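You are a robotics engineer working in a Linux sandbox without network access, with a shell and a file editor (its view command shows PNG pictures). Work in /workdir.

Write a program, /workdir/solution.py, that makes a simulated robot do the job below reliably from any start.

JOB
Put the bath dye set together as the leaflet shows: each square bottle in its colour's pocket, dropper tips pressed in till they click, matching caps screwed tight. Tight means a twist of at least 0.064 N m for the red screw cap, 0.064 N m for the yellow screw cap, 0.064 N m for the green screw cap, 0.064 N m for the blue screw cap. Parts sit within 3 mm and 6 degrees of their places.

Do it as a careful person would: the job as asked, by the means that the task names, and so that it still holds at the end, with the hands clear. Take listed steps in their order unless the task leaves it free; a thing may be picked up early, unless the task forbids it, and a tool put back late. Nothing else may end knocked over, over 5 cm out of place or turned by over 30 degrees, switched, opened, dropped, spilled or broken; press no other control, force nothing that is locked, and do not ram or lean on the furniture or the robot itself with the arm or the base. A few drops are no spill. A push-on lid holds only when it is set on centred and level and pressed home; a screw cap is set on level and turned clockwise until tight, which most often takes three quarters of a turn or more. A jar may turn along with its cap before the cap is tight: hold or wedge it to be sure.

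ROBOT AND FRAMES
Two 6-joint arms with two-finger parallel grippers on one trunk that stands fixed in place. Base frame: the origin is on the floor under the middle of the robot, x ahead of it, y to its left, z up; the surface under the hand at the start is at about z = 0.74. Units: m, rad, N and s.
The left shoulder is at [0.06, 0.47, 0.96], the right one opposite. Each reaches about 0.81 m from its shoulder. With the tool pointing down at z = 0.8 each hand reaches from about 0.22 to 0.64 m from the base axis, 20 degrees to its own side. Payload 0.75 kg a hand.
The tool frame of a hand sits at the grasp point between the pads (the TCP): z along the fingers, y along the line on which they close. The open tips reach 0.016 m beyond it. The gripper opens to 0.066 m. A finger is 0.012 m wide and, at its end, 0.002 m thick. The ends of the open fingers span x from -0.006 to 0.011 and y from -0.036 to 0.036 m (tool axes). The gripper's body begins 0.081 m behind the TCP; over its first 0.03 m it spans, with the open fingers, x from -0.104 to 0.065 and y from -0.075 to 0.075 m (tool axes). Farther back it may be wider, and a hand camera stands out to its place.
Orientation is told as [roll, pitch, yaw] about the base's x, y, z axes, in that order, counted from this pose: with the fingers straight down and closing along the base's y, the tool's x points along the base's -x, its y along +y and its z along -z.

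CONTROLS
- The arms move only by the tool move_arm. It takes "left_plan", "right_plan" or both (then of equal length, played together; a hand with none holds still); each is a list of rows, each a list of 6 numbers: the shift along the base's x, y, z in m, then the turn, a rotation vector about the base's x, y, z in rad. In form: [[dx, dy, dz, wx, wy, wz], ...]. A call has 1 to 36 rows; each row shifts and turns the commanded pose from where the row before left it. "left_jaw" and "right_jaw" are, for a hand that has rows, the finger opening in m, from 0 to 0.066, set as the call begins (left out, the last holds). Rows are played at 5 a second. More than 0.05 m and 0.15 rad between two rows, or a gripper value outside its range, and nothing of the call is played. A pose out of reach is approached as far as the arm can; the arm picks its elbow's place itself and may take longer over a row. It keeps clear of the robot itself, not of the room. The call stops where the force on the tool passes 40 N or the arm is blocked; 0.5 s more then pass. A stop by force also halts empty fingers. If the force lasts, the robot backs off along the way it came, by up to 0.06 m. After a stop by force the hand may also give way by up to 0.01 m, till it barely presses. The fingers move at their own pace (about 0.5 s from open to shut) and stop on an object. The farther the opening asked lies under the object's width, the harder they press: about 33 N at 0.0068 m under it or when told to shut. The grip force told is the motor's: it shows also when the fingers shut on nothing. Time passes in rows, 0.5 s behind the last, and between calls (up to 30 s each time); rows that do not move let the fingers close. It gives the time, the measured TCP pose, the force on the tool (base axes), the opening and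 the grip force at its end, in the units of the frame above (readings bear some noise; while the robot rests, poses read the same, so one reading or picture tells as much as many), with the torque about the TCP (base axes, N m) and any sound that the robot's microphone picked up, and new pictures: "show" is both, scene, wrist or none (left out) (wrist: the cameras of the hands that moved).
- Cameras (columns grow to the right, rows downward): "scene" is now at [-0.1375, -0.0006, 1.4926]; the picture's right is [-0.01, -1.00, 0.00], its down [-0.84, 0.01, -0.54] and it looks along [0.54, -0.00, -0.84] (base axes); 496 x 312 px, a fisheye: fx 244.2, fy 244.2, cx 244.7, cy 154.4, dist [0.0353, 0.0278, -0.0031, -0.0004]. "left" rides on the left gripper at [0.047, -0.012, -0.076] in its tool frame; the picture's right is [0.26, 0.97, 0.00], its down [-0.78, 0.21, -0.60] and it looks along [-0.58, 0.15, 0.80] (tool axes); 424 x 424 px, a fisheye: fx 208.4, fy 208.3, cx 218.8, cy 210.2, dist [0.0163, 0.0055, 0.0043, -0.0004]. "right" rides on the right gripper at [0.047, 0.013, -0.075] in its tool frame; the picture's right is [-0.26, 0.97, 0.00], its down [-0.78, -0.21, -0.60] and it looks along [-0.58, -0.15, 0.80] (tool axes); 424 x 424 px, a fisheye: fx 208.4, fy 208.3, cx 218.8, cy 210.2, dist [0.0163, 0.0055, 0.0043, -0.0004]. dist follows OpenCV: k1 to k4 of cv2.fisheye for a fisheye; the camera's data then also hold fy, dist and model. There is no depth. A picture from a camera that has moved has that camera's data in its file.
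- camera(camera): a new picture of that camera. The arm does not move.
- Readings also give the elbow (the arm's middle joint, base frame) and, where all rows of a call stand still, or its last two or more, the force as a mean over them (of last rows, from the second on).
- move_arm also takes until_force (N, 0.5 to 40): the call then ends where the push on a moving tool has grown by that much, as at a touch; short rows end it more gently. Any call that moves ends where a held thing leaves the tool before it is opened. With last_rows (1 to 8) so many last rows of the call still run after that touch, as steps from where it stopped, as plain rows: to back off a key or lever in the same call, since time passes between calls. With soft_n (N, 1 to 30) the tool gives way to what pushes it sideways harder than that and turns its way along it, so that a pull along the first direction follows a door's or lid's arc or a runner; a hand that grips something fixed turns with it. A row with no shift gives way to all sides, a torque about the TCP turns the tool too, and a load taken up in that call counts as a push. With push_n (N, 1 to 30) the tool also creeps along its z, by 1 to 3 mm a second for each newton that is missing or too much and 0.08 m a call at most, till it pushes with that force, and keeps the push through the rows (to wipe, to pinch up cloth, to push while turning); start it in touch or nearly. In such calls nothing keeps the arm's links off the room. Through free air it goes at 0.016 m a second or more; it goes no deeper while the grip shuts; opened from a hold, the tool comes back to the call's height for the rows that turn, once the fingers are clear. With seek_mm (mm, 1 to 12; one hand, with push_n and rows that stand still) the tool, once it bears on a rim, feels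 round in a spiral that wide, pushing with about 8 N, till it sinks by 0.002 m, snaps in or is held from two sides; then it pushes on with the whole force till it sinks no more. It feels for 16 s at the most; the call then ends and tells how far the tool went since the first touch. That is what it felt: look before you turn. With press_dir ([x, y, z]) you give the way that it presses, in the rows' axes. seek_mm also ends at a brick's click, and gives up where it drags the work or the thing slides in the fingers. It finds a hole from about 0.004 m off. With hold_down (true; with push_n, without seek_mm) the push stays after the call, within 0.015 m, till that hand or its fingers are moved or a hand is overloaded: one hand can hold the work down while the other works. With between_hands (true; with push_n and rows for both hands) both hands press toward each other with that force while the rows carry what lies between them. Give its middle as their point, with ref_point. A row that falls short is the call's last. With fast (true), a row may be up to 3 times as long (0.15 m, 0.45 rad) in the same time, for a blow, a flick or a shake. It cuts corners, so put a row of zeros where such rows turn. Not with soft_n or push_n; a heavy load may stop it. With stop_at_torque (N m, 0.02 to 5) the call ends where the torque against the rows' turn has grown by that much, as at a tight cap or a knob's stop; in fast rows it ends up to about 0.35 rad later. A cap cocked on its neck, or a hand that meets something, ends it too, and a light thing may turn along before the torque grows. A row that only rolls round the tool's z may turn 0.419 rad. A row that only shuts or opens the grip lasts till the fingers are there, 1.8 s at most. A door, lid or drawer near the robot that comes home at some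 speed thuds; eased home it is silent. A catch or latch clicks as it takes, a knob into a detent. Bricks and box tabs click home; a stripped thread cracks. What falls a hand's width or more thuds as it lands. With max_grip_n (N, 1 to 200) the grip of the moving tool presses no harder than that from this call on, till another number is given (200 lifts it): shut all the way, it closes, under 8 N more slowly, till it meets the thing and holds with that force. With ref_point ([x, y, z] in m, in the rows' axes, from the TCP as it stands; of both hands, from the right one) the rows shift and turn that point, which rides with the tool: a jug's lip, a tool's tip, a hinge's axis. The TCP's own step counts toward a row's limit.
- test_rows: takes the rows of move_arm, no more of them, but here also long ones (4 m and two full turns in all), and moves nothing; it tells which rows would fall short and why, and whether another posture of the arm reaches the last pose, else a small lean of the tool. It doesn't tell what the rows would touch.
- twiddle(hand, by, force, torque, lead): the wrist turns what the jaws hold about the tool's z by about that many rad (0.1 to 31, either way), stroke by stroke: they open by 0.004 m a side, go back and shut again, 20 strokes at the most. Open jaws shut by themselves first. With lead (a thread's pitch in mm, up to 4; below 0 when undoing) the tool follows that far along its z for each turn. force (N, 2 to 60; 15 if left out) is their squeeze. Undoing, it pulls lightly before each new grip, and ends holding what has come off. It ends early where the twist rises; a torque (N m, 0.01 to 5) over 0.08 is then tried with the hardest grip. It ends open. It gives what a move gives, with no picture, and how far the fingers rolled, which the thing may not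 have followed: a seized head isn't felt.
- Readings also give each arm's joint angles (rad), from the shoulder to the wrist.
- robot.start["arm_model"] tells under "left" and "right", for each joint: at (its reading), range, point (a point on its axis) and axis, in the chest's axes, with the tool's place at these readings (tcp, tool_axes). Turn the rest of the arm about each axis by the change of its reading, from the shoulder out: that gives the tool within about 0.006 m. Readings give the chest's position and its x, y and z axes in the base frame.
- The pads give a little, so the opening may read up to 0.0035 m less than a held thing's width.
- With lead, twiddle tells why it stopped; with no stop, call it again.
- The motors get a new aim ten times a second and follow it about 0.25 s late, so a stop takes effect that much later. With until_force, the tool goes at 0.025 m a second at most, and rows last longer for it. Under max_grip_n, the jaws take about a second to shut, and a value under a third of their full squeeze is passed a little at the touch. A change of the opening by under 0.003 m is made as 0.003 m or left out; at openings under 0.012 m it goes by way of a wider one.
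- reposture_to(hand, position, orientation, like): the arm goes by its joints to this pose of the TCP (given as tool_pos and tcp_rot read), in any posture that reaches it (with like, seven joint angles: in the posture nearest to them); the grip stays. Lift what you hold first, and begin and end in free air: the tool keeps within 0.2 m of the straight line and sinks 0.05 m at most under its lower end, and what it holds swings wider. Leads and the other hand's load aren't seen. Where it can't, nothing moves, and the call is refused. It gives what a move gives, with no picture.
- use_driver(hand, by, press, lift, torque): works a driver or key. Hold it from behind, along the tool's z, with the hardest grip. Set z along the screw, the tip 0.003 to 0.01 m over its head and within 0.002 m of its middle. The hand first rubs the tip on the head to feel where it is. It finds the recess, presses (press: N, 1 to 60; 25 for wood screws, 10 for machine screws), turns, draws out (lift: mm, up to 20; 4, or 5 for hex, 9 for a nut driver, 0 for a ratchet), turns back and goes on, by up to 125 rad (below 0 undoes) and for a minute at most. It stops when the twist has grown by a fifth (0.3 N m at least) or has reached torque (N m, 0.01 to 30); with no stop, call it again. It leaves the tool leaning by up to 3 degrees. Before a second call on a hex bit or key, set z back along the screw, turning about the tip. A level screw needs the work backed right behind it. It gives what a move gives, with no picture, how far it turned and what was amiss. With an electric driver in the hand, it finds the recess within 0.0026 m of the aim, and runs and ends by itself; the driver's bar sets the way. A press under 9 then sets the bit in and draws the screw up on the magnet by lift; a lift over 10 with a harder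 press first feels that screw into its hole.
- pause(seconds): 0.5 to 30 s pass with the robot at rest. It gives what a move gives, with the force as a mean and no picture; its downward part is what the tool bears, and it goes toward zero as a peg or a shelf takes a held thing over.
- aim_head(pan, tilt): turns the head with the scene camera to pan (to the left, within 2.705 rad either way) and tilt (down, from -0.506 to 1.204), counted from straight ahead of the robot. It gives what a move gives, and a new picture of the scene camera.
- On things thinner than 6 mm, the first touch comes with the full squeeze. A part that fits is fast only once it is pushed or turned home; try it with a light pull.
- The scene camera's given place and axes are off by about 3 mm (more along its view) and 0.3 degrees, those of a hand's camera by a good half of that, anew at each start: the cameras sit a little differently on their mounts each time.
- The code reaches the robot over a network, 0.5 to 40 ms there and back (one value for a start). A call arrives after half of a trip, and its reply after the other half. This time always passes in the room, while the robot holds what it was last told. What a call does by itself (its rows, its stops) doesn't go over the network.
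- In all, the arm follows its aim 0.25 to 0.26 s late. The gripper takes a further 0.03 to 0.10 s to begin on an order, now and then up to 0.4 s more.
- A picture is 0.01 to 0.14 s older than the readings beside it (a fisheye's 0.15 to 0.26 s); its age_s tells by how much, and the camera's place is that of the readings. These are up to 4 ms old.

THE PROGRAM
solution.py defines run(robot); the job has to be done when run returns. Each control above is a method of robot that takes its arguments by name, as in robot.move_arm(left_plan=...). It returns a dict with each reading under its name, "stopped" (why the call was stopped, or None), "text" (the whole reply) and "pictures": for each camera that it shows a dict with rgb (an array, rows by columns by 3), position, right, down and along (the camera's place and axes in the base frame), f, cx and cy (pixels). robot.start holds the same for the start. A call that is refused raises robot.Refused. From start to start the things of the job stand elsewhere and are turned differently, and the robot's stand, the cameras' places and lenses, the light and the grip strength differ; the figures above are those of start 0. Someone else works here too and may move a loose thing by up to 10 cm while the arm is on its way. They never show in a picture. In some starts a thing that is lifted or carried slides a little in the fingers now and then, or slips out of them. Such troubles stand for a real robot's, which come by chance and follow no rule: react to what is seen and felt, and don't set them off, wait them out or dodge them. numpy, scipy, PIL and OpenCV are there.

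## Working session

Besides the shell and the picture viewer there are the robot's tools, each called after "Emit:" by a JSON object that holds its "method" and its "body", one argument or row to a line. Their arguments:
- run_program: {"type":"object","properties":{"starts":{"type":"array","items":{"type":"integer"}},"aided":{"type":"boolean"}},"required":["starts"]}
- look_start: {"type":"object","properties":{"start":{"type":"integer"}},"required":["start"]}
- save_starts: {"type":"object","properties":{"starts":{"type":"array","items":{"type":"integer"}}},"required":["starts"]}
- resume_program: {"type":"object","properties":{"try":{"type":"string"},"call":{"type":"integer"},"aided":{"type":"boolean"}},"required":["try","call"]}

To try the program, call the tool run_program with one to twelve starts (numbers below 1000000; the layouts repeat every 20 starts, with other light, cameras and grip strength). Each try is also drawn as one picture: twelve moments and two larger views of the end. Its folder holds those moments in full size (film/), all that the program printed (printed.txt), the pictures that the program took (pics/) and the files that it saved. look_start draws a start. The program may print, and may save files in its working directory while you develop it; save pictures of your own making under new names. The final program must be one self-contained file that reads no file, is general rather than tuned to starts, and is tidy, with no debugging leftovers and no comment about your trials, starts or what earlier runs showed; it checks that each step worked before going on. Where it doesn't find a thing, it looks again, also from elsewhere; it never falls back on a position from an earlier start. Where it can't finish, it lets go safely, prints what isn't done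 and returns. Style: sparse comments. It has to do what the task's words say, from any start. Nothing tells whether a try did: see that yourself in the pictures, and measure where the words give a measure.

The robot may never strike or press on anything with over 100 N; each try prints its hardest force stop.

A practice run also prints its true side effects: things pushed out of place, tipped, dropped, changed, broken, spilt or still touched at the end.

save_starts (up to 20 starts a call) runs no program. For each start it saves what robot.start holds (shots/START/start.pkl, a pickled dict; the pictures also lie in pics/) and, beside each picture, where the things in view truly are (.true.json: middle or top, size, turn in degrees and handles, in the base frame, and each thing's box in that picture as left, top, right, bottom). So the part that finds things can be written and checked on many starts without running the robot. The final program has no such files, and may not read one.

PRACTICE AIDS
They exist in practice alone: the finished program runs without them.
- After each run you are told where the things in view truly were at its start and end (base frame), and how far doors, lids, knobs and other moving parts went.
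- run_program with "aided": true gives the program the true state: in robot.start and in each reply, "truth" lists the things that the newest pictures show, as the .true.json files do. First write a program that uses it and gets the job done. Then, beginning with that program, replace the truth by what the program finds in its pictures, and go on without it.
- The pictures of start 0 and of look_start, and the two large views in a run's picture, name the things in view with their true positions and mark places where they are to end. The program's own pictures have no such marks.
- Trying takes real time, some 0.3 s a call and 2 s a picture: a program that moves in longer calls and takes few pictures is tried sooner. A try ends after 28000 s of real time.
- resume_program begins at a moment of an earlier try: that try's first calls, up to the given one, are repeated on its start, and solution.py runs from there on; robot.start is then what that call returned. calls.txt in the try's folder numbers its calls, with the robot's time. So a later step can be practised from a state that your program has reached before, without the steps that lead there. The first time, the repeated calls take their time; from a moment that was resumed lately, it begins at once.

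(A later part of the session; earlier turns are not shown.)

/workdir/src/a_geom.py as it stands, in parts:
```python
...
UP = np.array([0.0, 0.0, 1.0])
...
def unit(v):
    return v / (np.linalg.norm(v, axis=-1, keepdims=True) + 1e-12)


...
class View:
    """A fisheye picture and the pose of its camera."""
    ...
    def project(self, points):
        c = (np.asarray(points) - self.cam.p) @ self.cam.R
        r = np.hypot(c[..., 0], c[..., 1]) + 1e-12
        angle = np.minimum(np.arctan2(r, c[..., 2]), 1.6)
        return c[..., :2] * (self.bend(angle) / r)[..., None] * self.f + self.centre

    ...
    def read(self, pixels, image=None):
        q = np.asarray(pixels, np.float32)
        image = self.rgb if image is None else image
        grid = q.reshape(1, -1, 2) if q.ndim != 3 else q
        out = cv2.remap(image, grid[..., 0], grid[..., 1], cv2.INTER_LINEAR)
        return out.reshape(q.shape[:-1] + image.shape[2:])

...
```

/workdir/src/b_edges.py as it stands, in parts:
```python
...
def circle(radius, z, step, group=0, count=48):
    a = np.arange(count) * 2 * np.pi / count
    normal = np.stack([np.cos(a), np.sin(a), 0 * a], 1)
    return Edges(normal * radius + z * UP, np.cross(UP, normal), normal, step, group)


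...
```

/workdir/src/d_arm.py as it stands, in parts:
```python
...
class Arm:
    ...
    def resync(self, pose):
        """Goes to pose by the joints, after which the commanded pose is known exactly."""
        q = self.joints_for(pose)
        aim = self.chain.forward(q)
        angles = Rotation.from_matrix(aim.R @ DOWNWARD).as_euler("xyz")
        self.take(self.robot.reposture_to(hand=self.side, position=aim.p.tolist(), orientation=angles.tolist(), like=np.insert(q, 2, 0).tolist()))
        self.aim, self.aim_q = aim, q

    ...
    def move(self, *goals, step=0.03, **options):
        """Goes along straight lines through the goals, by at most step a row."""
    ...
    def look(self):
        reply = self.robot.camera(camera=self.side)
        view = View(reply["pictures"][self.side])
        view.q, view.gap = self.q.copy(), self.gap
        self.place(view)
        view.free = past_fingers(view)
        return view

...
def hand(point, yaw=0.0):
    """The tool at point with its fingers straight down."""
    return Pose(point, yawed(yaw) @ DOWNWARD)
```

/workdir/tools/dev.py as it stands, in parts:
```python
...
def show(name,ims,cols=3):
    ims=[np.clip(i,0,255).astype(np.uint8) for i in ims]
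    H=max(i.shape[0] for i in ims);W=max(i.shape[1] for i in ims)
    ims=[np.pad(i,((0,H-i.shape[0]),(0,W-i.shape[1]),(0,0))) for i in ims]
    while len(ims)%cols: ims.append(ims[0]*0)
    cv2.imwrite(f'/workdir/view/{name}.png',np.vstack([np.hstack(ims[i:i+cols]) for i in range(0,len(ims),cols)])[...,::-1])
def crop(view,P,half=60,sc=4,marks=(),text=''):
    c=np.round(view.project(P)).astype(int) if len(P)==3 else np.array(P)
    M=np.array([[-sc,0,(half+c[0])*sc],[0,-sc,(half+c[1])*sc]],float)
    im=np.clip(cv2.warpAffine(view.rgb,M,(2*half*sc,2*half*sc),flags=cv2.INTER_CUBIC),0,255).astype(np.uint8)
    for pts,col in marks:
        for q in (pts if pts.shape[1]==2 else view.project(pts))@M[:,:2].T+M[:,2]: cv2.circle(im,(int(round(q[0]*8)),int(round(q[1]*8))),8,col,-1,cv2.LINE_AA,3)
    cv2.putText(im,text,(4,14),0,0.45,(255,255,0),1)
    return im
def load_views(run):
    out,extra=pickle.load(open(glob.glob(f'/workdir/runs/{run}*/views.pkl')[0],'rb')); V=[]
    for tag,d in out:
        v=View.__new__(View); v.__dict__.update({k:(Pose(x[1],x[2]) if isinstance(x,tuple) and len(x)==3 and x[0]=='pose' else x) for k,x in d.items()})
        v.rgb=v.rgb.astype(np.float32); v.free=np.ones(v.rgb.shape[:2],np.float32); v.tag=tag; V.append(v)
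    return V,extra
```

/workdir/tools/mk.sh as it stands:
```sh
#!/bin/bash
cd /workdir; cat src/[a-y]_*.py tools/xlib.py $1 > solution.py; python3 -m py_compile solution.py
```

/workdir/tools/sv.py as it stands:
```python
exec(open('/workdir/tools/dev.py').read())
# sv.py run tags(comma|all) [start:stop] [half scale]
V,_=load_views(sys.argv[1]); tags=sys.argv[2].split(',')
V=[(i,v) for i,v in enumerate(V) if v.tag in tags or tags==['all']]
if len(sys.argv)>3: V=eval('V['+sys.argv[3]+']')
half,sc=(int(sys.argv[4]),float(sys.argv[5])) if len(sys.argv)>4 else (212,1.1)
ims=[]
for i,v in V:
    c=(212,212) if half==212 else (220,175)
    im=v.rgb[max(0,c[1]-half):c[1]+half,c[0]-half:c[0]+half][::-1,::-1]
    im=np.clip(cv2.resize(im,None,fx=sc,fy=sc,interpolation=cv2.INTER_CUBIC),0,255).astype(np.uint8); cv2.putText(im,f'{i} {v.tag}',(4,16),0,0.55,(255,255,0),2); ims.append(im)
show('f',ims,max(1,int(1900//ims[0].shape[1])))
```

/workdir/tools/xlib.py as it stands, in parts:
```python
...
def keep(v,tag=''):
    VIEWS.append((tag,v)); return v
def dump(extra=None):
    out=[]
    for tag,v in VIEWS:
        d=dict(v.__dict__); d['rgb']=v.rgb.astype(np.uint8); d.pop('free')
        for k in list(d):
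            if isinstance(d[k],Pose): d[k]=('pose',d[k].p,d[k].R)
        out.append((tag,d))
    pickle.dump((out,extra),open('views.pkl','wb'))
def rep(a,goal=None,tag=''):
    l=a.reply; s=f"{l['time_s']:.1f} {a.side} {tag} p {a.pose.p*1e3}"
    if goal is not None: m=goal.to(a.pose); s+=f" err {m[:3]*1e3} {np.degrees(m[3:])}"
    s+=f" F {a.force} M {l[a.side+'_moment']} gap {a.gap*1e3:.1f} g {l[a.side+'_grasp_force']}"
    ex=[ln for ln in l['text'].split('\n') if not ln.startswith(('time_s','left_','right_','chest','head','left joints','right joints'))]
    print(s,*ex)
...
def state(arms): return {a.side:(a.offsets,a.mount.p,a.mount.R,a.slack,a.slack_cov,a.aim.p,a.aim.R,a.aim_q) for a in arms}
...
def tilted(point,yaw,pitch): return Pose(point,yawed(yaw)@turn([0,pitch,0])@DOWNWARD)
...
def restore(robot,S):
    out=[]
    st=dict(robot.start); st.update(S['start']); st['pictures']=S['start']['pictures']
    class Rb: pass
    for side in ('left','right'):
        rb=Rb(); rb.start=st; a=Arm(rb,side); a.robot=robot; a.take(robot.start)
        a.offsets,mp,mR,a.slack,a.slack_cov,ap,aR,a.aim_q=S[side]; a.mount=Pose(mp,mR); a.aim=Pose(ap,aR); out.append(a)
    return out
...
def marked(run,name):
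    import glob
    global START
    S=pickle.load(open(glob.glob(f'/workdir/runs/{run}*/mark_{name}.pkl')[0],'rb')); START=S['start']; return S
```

```bash
cd /workdir; cat runs/010_start7/printed.txt | cut -c1-220 | head -60; tail -5 runs/010_start7/calls.txt | cut -c1-200; python3 tools/sv.py 010 bottle,pre,held,released,neck "0:20" 130 1.45
```

```text
mount [ 45.97 -12.34 -76.47] 110 112
match 0.638687252998352
fit 469 499 [ 5.22 -1.96 -1.39] [ 0.4  -1.33  1.67] offs [-0.61 -0.32  0.23  1.31  0.57 -2.32] stand [331.02 -30.27 774.03] -93.94569389744 res [0.54]
fit 394 416 [-0.78  0.43 -0.58] [ 0.25 -0.22  0.18] offs [-0.71 -0.11 -0.26  1.48  0.92 -2.29] stand [331.06 -30.57 774.16] -93.74276188929007 res [0.81 0.7 ]
fit 372 393 [0.2  0.44 0.41] [0.38 0.1  0.01] offs [-0.63 -0.12 -0.21  1.42  0.81 -2.01] stand [331.09 -30.76 774.3 ] -93.58133428121718 res [1.09 0.85 1.05]
fit 365 388 [ 0.02 -0.02  0.2 ] [0.08 0.01 0.11] offs [-0.63 -0.12 -0.21  1.42  0.79 -2.01] stand [331.12 -30.84 774.3 ] -93.55662829177864 res [1.13 0.95 1.04 0.36]
19.5 left  p [262.86 393.21 858.01] err [-1.14  0.21 -1.99] [-0.01  0.26 -0.07] F [-4.3  0.6  2.2] M [0.09, 0.14, -0.04] gap 66.0 g 0.1
21.3 left  p [218.76 391.05 854.15] err [ 1.76 -1.95  4.15] [-0.81 -0.44  0.42] F [ 4.9 -2.8 -1.6] M [0.0, 0.05, 0.01] gap 66.0 g 0.0
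23.3 left  p [187.19 393.41 858.96] err [ 0.19  0.41 -1.04] [ 0.7  -0.05  0.06] F [-3.2  1.  -0.6] M [-0.07, -0.14, -0.01] gap 66.0 g 0.1
24.4 left  p [218.15 393.48 859.04] err [ 1.15  0.48 -0.96] [ 0.17  0.44 -0.04] F [-4.1  0.8  0.2] M [0.12, 0.13, -0.02] gap 66.0 g 0.1
27.4 left  p [221.07 393.   860.64] err [0.67 0.   0.64] [-0.19 -0.06  0.31] F [-2.6 -0.2  0.7] M [-0.07, -0.14, 0.06] gap 52.0 g 0.0
32.0 left  p [221.03 392.25 801.76] err [ 0.63 -0.75  1.76] [ 0.09 -0.28 -0.1 ] F [-0.4  0.6 -5.9] M [-0.1, -0.12, 0.02] gap 52.0 g 0.1
33.6 left closed p [220.62 392.1  802.47] err [ 0.22 -0.9   2.47] [-0.04 -0.1  -0.1 ] F [0.3 0.3 0.8] M [-0.03, -0.02, 0.02] gap 33.2 g 24.4
rel [0.   0.   0.06]
35.2 left lifted p [221.4  393.41 898.64] err [ 1.    0.41 -1.36] [-0.   -0.06 -0.3 ] F [ 2.   0.1 -5.5] M [-0.09, -0.15, 0.04] gap 33.2 g 23.9
44.6 left over p [344.05  -0.19 855.83] err [-0.13  0.38 -2.94] [ 0.07  0.02 -0.06] F [ 6.3 -8.4 -0.8] M [0.14, 0.09, 0.03] gap 33.2 g 24.0
48.1 left near p [343.84  -0.34 837.33] err [-0.34  0.23 -0.44] [-0.03  0.18  0.17] F [-1.2  1.8  0.2] M [-0.09, -0.1, 0.0] gap 33.2 g 24.2
   truth dye stand [0.331, -0.03, 0.757] -94.0 0
   truth yellow stock bottle [0.339, 0.0, 0.817] -93.0 0
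49.0 left down 0.775 p [343.44   0.36 834.12] err [-0.74  0.93  0.35] [ 0.37  0.17 -0.11] F [0.4 1.6 1.4] M [0.13, 0.15, 0.05] gap 33.2 g 24.1
49.7 left down 0.772 p [342.57  -0.34 830.81] err [-1.61  0.23  0.04] [0.2  0.05 0.02] F [ 1.5 -2.4  1.9] M [0.13, 0.1, 0.05] gap 33.2 g 24.2
50.5 left down 0.769 p [343.07  -0.14 830.41] err [-1.11  0.43  2.64] [ 0.2  -0.   -0.09] F [-1.3  4.1  2.6] M [0.14, 0.08, 0.01] gap 33.2 g 23.9
51.2 left down 0.766 p [344.81  -0.74 828.01] err [ 0.63 -0.17  3.24] [-0.32 -0.11 -0.08] F [ 1.4 -2.   1.7] M [0.13, 0.1, -0.04] gap 33.2 g 24.6
52.0 left down 0.763 p [344.53  -0.74 823.99] err [ 0.35 -0.17  2.22] [-0.26 -0.23  0.05] F [ 0.4 -0.5  1.4] M [0.11, 0.12, -0.02] gap 33.2 g 23.9
52.7 left down 0.760 p [344.64  -0.74 821.09] err [ 0.46 -0.17  2.32] [-0.15 -0.23 -0.23] F [-2.2  4.1  1.8] M [0.21, -0.03, 0.0] gap 33.2 g 24.0
53.5 left down 0.757 p [344.55  -1.05 817.89] err [ 0.37 -0.48  2.12] [-0.03 -0.12 -0.23] F [-2.6  6.9  1.7] M [0.13, 0.02, 0.04] gap 33.2 g 24.1
54.2 left down 0.754 p [344.68  -0.76 814.99] err [ 0.49 -0.19  2.22] [-0.2  -0.12 -0.04] F [1.8 1.  1.8] M [0.02, -0.06, -0.01] gap 33.2 g 23.5
55.0 left down 0.751 p [344.69  -0.27 811.19] err [0.5  0.3  1.42] [-0.03 -0.13 -0.09] F [0.5 2.6 2.5] M [0.15, 0.05, -0.03] gap 33.2 g 24.2
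55.7 left down 0.748 p [344.81  -0.87 808.59] err [ 0.63 -0.3   1.82] [-0.14 -0.13 -0.08] F [ 0.8 -0.5  1.8] M [0.17, 0.03, -0.03] gap 33.2 g 23.9
56.5 left down 0.745 p [344.91  -0.87 807.99] err [ 0.73 -0.3   4.22] [-0.14 -0.13 -0.08] F [ 2.5 -1.6 12.5] M [0.37, 0.17, -0.04] gap 33.2 g 24.0
57.2 left down 0.742 p [344.91  -0.97 807.99] err [ 0.73 -0.4   7.22] [-0.2  -0.13 -0.14] F [-0.7  3.1 12. ] M [0.37, 0.2, -0.03] gap 33.2 g 24.4
58.2 left down 0.739 p [345.12  -1.26 807.88] err [ 0.94 -0.69 10.11] [-0.2  -0.24 -0.14] F [-1.7  5.4 14.4] M [0.49, 0.29, -0.06] gap 33.2 g 24.3
59.1 left down 0.736 p [345.22  -1.26 807.88] err [ 1.03 -0.69 13.11] [-0.2  -0.24 -0.14] F [-2.2  8.  15.4] M [0.45, 0.3, -0.08] gap 33.2 g 24.0
   truth dye stand [0.331, -0.03, 0.757] -94.0 0
   truth yellow stock bottle [0.34, -0.001, 0.788] -93.0 0
62.4 left  p [345.32  -1.26 808.08] F [-0.5  0.8 -0.8] M [0.01, -0.05, -0.02] gap 50.2 g 0.0
   truth dye stand [0.331, -0.03, 0.757] -94.0 0
   truth yellow stock bottle [0.34, 0.0, 0.788] -94.0 0
mount [ 49.27  14.43 -77.95] 112 112
match 0.696410059928894
fit 436 534 [-3.13 -2.34 -1.24] [-0.21  1.82  1.77] offs [ 0.58 -0.3   0.28 -1.11 -0.79  2.46] stand [331.23 -29.83 774.05] -93.96222213833678 res [0.84]
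fit 420 500 [ 0.19 -1.69  0.03] [-0.11  0.16 -0.12] offs [ 0.66  0.03 -0.39 -1.22 -0.32  2.03] stand [331.62 -29.66 774.52] -93.52253394825249 res [1.26 1.1 ]
fit 358 441 [ 0.34 -0.71 -0.05] [-0.55  0.21  0.37] offs [ 0.75 -0.06 -0.28 -1.32 -0.45  2.4 ] stand [331.64 -29.55 774.82] -93.62879966179499 res [2.38 0.74 1.83]
fit 371 420 [-0.35  0.09 -0.01] [-0.17 -0.02 -0.02] offs [ 0.69 -0.08 -0.27 -1.22 -0.45  2.25] stand [331.63 -29.6  774.89] -93.57945779212567 res [2.41 0.72 1.67 0.65]
79.5 right  p [337.99  -0.33 853.03] err [-3.06 -1.2   3.03] [ 0.02  0.18 -0.17] F [-5.9 -8.9 -0.5] M [0.1, -0.09, 0.0] gap 66.0 g 0.0
80.7 right  p [390.69   0.34 848.94] err [ 2.64 -0.53 -1.06] [-0.26 -0.25 -0.09] F [ -7.3 -10.3   0. ] M [0.14, -0.05, -0.02] gap 66.0 g 0.0
82.3 right  p [371.07   2.66 846.6 ] err [ 0.02  1.79 -3.4 ] [0.11 0.12 0.17] F [ 5.2  8.1 -2.4] M [-0.09, 0.08, -0.09] gap 66.0 g 0.1
83.9 right  p [340.55   3.12 849.52] err [-0.5   2.25 -0.48] [ 0.12  0.11 -0.07] F [ 2.8  8.7 -2.2] M [-0.02, 0.06, -0.05] gap 66.0 g 0.1
85.1 right  p [326.37   1.17 831.53] err [0.32 0.3  1.53] [0.4  0.11 0.15] F [0.6 2.6 1.7] M [-0.11, 0.01, -0.1] gap 66.0 g 0.0
90.7 right  p [ 305.22 -387.08  859.72] err [ 1.22 -2.08 -0.28] [-0.02  0.41  0.06] F [0.4 0.4 3.4] M [-0.05, 0.15, 0.02] gap 66.0 g 0.0
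92.1 right  p [ 330.99 -384.73  838.71] err [-3.01  0.27 -1.29] [-0.09  0.21  0.12] F [-4.7 -0.9  0.2] M [-0.06, 0.14, -0.03] gap 66.0 g 0.1
93.3 right  p [ 334.93 -386.17  811.73] err [ 0.93 -1.17  1.73] [ 0.   -0.05 -0.2 ] F [0.6 0.6 3. ] M [-0.06, 0.14, -0.01] gap 66.0 g 0.1
94.5 right  p [ 363.08 -385.15  810.8 ] err [-0.92 -0.15  0.8 ] [-0.05 -0.05 -0.34] F [-4.1 -1.   1. ] M [0.09, -0.12, -0.04] gap 66.0 g 0.0
96.4 right  p [ 335.52 -383.    813.44] err [1.52 2.   3.44] [ 0.5  -0.75  0.5 ] F [ 5.6  1.7 -0.8] M [-0.11, 0.06, -0.07] gap 66.0 g 0.0
98.3 right  p [ 333.94 -384.19  808.76] err [-0.06  0.81 -1.24] [-0.01  0.22  0.1 ] F [ 2.8 -1.5  2.4] M [0.06, 0.12, 0.05] gap 66.0 g 0.1
99.7 right  p [ 281.5  -381.15  818.43] err [7.5  3.85 3.43] [ 0.76 -0.55 -0.3 ] F [ 2.6  3.2 -3.8] M [0.02, 0.04, 0.02] gap 66.0 g 0.0 right hand out of reach, approached as far as the arm can: row 4 (row 4: the arm wou
101.5 right  p [ 269.42 -387.74  818.05] err [-1.58 -2.74  3.05] [ 0.27 -0.49 -0.24] F [-0.5 -0.2 -2.7] M [0.13, -0.11, 0.07] gap 66.0 g 0.0
103.2 right  p [ 267.31 -386.83  811.72] err [-3.69 -1.83 -3.28] [-0.11  0.79 -0.27] F [-4.4 -0.8  0.5] M [0.01, -0.11, 0.01] gap 66.0 g 0.0
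104.4 right  p [ 312.95 -385.5   814.46] err [-1.05 -0.5  -0.54] [-0.09  0.34 -0.02] F [-4.1 -1.3  1.4] M [0.06, -0.13, -0.06] gap 66.0 g 0.0
MARK a 105.3
105 103.2 s move_arm
106 103.2 s camera
107 104.4 s move_arm
108 104.4 s camera
109 105.3 s reposture_to
```

View /workdir/view/f.png

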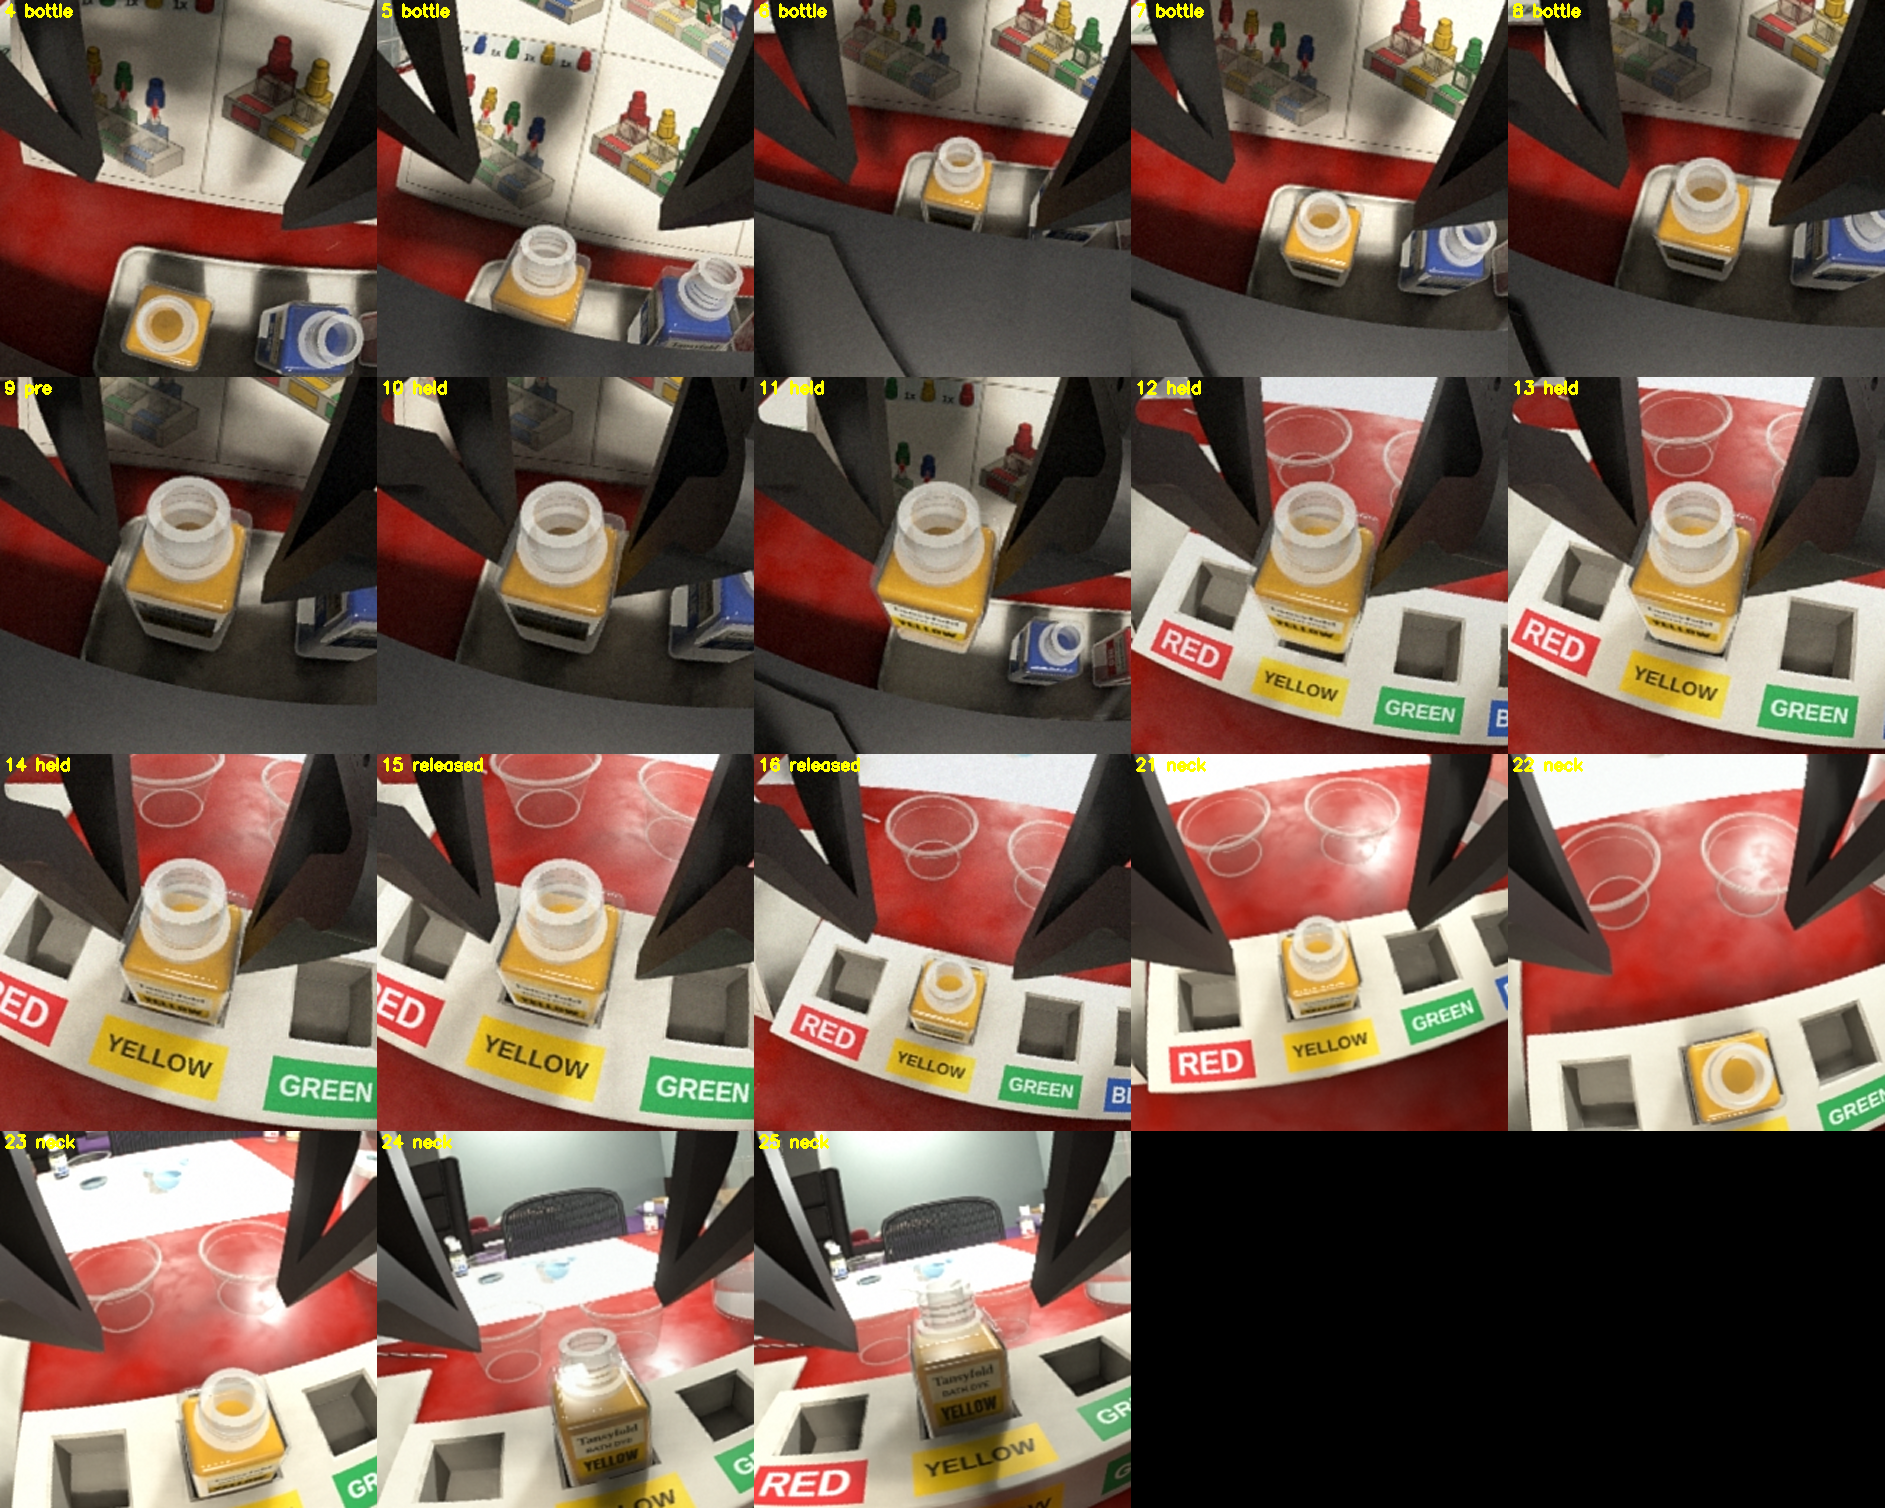

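```bash
cd /workdir; cat > tools/k2.py <<'E'
exec(open('/workdir/tools/dev.py').read())
V,ex=load_views('010')
ims=[]
for i in (27,28,29,30,31,32):
    ims.append(crop(V[i],np.array([0.334,-0.385,0.765]),50,4,(),str(i)))
for i in (27,32,33,34,35,26):
    ims.append(crop(V[i],np.array([0.271,-0.387,0.765]),66,3,(),str(i)))
show('f',ims,4)
E
python3 tools/k2.py
```

```text
(no output)
```

View /workdir/view/f.png

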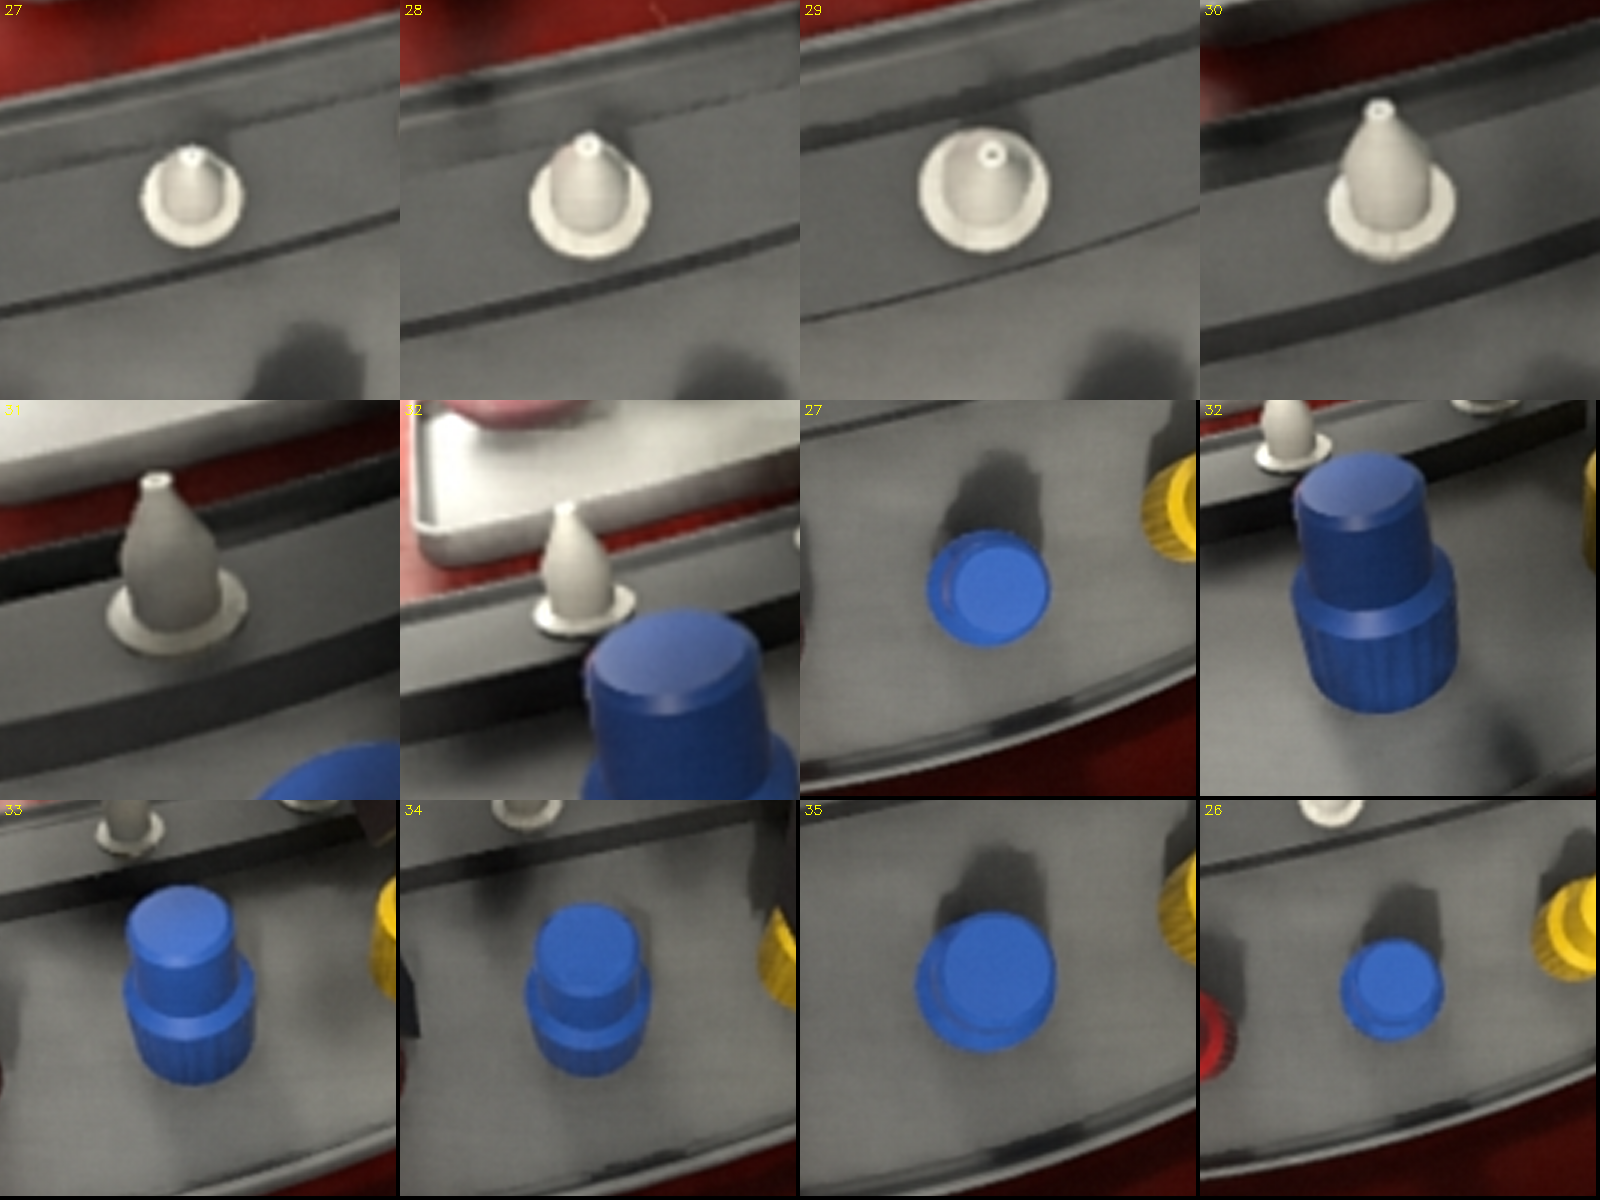

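```bash
cd /workdir; cat >> tools/dev.py <<'E'
def side(view,xy,z0,z1,half=0.022,px=0.00008,text=''):
    d=unit(np.r_[xy-view.cam.p[:2],0]); r=np.cross(d,UP)
    u,z=np.meshgrid(np.arange(-half,half,px),np.arange(z1,z0,-px))
    P=np.r_[xy,0]+u[...,None]*r+z[...,None]*UP
    q=view.project(P).astype(np.float32); im=np.clip(cv2.remap(view.rgb,q[...,0],q[...,1],cv2.INTER_CUBIC),0,255).astype(np.uint8)
    for k in range(int(np.ceil(z0*200)),int(z1*200)+1):
        y=int(round((z1-k/200)/px)); cv2.putText(im,str(k*5),(2,y+4),0,0.4,(0,255,0),1)
        for j in range(-int(half*200),int(half*200)+1): cv2.circle(im,(int(round((j/200+half)/px)),y),1 if j else 2,(0,255,0),-1)
    cv2.putText(im,text,(60,14),0,0.5,(255,255,0),1)
    return im
E
cat > tools/k2.py <<'E'
exec(open('/workdir/tools/dev.py').read())
V,ex=load_views('010')
ims=[side(V[i],np.array([0.334,-0.385]),0.735,0.795,text=str(i)) for i in (31,)]
ims+=[side(V[i],np.array([0.271,-0.387]),0.735,0.795,text=str(i)) for i in (32,33)]
ims+=[side(V[i],np.array([0.340,0]),0.775,0.835,0.025,text=str(i)) for i in (25,24,15)]
show('f',ims,3)
E
python3 tools/k2.py
```

```text
(no output)
```

View /workdir/view/f.png

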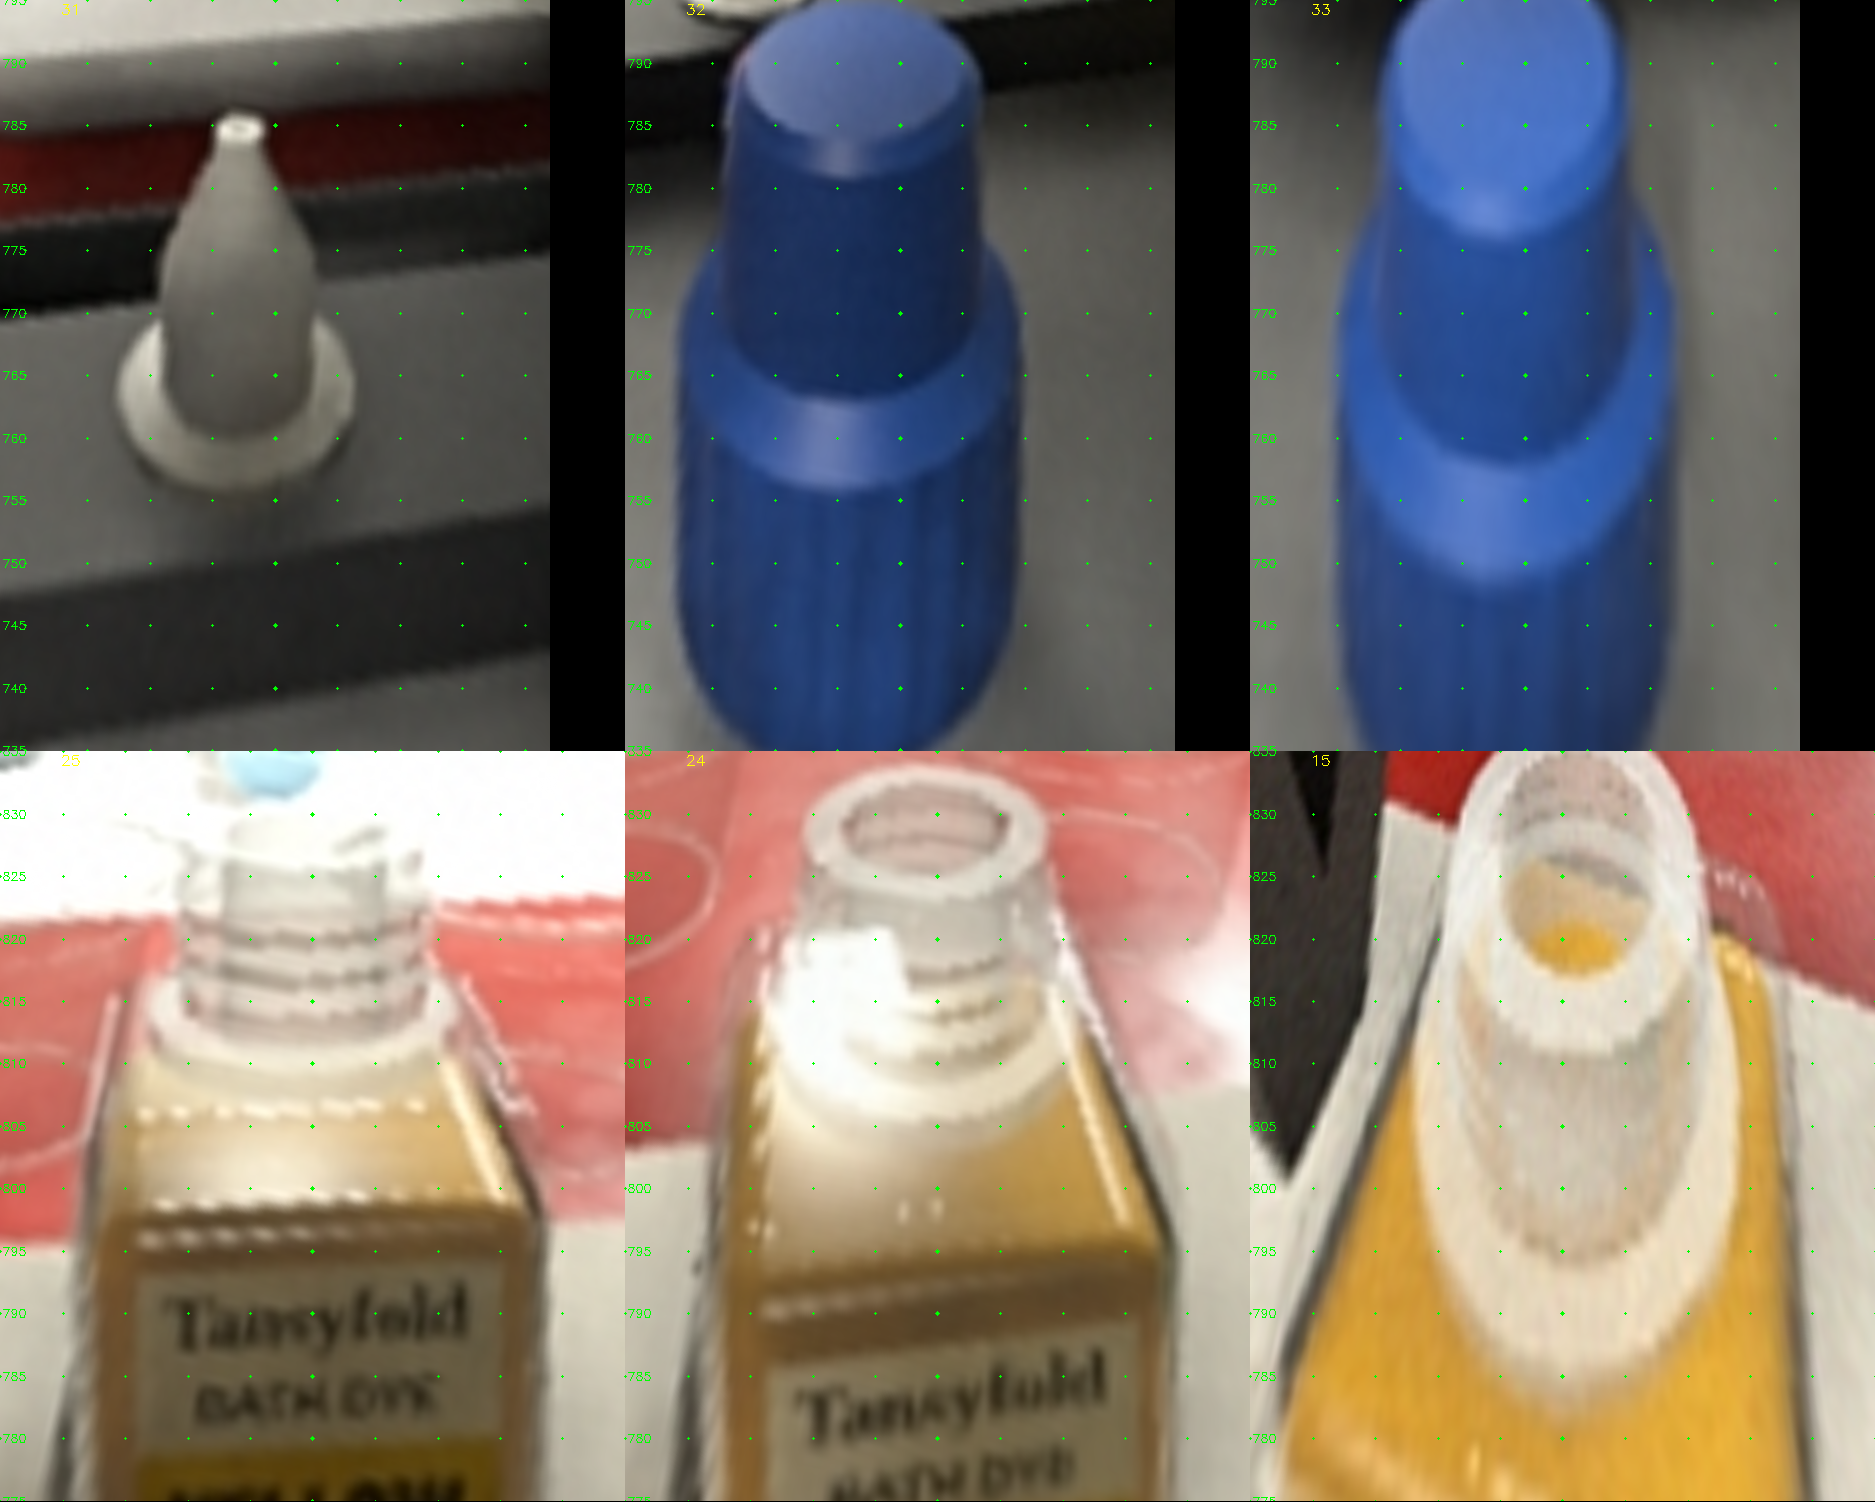

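```bash
cd /workdir; cat > tools/e8.py <<'E'
def run(robot):
    S=marked('010','a'); L,R=restore(robot,S)
    try:
        L.resync(tilted([0.33,0.2,1.0],-np.pi/2,0)); 
        R.resync(hand([0.33,-0.2,0.95],0))
        L.resync(tilted([0.33,0.05,1.03],-np.pi/2,-0.9)); rep(L)
        for y,j in ((0,.066),(np.pi/2,.066),(np.pi/2,0.02),(-np.pi/2,.066),(-np.pi/2,0.03)):
            R.move(hand([0.33,-0.2,0.95],y),jaw=j,still=2); rep(R)
            v=keep(L.look(),'grip'); v.other=R.pose
        v=View(robot.aim_head(pan=0,tilt=0.9)['pictures']['scene']); v.other=R.pose; keep(v,'scene')
    finally: dump((state([L,R])))
E
tools/mk.sh tools/e8.py
```

```text
(no output)
```

Emit:
{"method": "resume_program", "body": {
  "try": "010_start7",
  "call": 109,
  "aided": true
}}

```text
start 7: the program ran to its end; ended at 127 s after 14 calls; force stops 0; side effects: none; picture: runs/011_start7/film.png
truly, at the start (base frame, m): dye stand middle [0.331, -0.03, 0.757], turned -94.0 degrees; red stock bottle middle [0.222, 0.261, 0.782], turned -85.0 degrees; yellow stock bottle middle [0.217, 0.393, 0.782], turned -93.0 degrees; green stock bottle middle [0.225, 0.195, 0.782], turned -84.0 degrees; blue stock bottle middle [0.22, 0.327, 0.782], turned -90.0 degrees; dropper tip middle [0.334, -0.273, 0.764], turned -90.0 degrees; red screw cap middle [0.271, -0.327, 0.764], turned -90.0 degrees; dropper tip middle [0.334, -0.329, 0.764], turned -90.0 degrees; yellow screw cap middle [0.27, -0.447, 0.764], turned -90.0 degrees; dropper tip middle [0.334, -0.385, 0.764], turned -90.0 degrees; green screw cap middle [0.271, -0.267, 0.764], turned -90.0 degrees; dropper tip middle [0.333, -0.441, 0.764], turned -90.0 degrees; blue screw cap middle [0.271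, -0.387, 0.764], turned -90.0 degrees; spare cup middle [0.465, -0.06, 0.763], turned -90.0 degrees; spare cup middle [0.48, 0.04, 0.763], turned -90.0 degrees; measuring jug middle [0.465, -0.225, 0.812], turned -90.0 degrees
truly, at the end (base frame, m): dye stand middle [0.331, -0.03, 0.757], turned -94.0 degrees; red stock bottle middle [0.222, 0.261, 0.782], turned -85.0 degrees; yellow stock bottle middle [0.34, 0.0, 0.788], turned -94.0 degrees; green stock bottle middle [0.225, 0.195, 0.782], turned -84.0 degrees; blue stock bottle middle [0.22, 0.327, 0.782], turned -90.0 degrees; dropper tip middle [0.334, -0.273, 0.764], turned -90.0 degrees; red screw cap middle [0.271, -0.327, 0.764], turned -90.0 degrees; dropper tip middle [0.334, -0.329, 0.764], turned -90.0 degrees; yellow screw cap middle [0.27, -0.447, 0.764], turned -90.0 degrees; dropper tip middle [0.334, -0.385, 0.764], turned -90.0 degrees; green screw cap middle [0.271, -0.267, 0.764], turned -90.0 degrees; dropper tip middle [0.333, -0.441, 0.764], turned -90.0 degrees; blue screw cap middle [0.271, -0.387, 0.764], turned -90.0 degrees; measuring jug middle [0.465, -0.225, 0.812], turned -90.0 degrees; cap tray middle [0.299, -0.357, 0.748], turned -90.0 degrees; spare cup middle [0.465, -0.06, 0.763], turned -90.0 degrees
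110.4 left  p [ 328.07   50.29 1028.68] F [ 1.  -1.4  2.1] M [0.09, 0.07, -0.1] gap 50.2 g 0.1
111.7 right  p [ 329.04 -196.58  940.44] F [-4.2 -4.5 -1.1] M [0.06, -0.1, -0.01] gap 66.0 g 0.1
115.6 right  p [ 329.97 -201.83  951.24] F [ 2.9  3.7 -1.1] M [-0.06, -0.02, -0.02] gap 66.0 g 0.0
117.0 right  p [ 332.16 -200.42  949.83] F [-5.  -3.7 -1.6] M [0.05, -0.1, 0.02] gap 20.0 g 0.0
123.9 right  p [ 328.21 -198.87  952.09] F [ 2.7  3.6 -0.2] M [-0.01, 0.0, 0.06] gap 65.7 g 0.0
125.3 right  p [ 330.05 -200.82  948.51] F [-3.7 -3.2 -1. ] M [0.06, -0.05, -0.04] gap 29.7 g 0.0
```

```bash
cd /workdir; cat > tools/k3.py <<'E'
exec(open('/workdir/tools/dev.py').read())
V,ex=load_views('011')
ims=[]
for v in V[:5]:
    c=v.other.p; d=unit(np.r_[(c-v.cam.p)[:2],0]); d=np.array([0,-1.,0]); r=np.cross(d,UP); px=0.0005
    u,z=np.meshgrid(np.arange(-.15,.15,px),np.arange(.27,-.03,-px)); P=c+u[...,None]*r+z[...,None]*UP
    q=v.project(P).astype(np.float32); im=cv2.remap(v.rgb,q[...,0],q[...,1],cv2.INTER_CUBIC); im=(255*np.clip(im/255,0,1)**0.5).astype(np.uint8)
    for k in range(-2,27,2):
        y=int(round((.27-k/100)/px)); cv2.putText(im,str(k*10),(2,y+4),0,0.4,(0,255,0),1)
        for j in range(-14,15,2): cv2.circle(im,(int(round((j/100+.15)/px)),y),1 if j else 2,(0,255,0),-1)
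    ims.append(im); print(v.cam.p-c)
ims.append(cv2.resize(255*(V[0].rgb[::-1,::-1]/255)**.5,(600,600)))
show('f',ims,3)
E
python3 tools/k3.py
```

```text
[-0.01  0.34  0.1 ]
[-0.01  0.34  0.09]
[-0.02  0.34  0.09]
[-0.01  0.34  0.09]
[-0.01  0.34  0.09]
```

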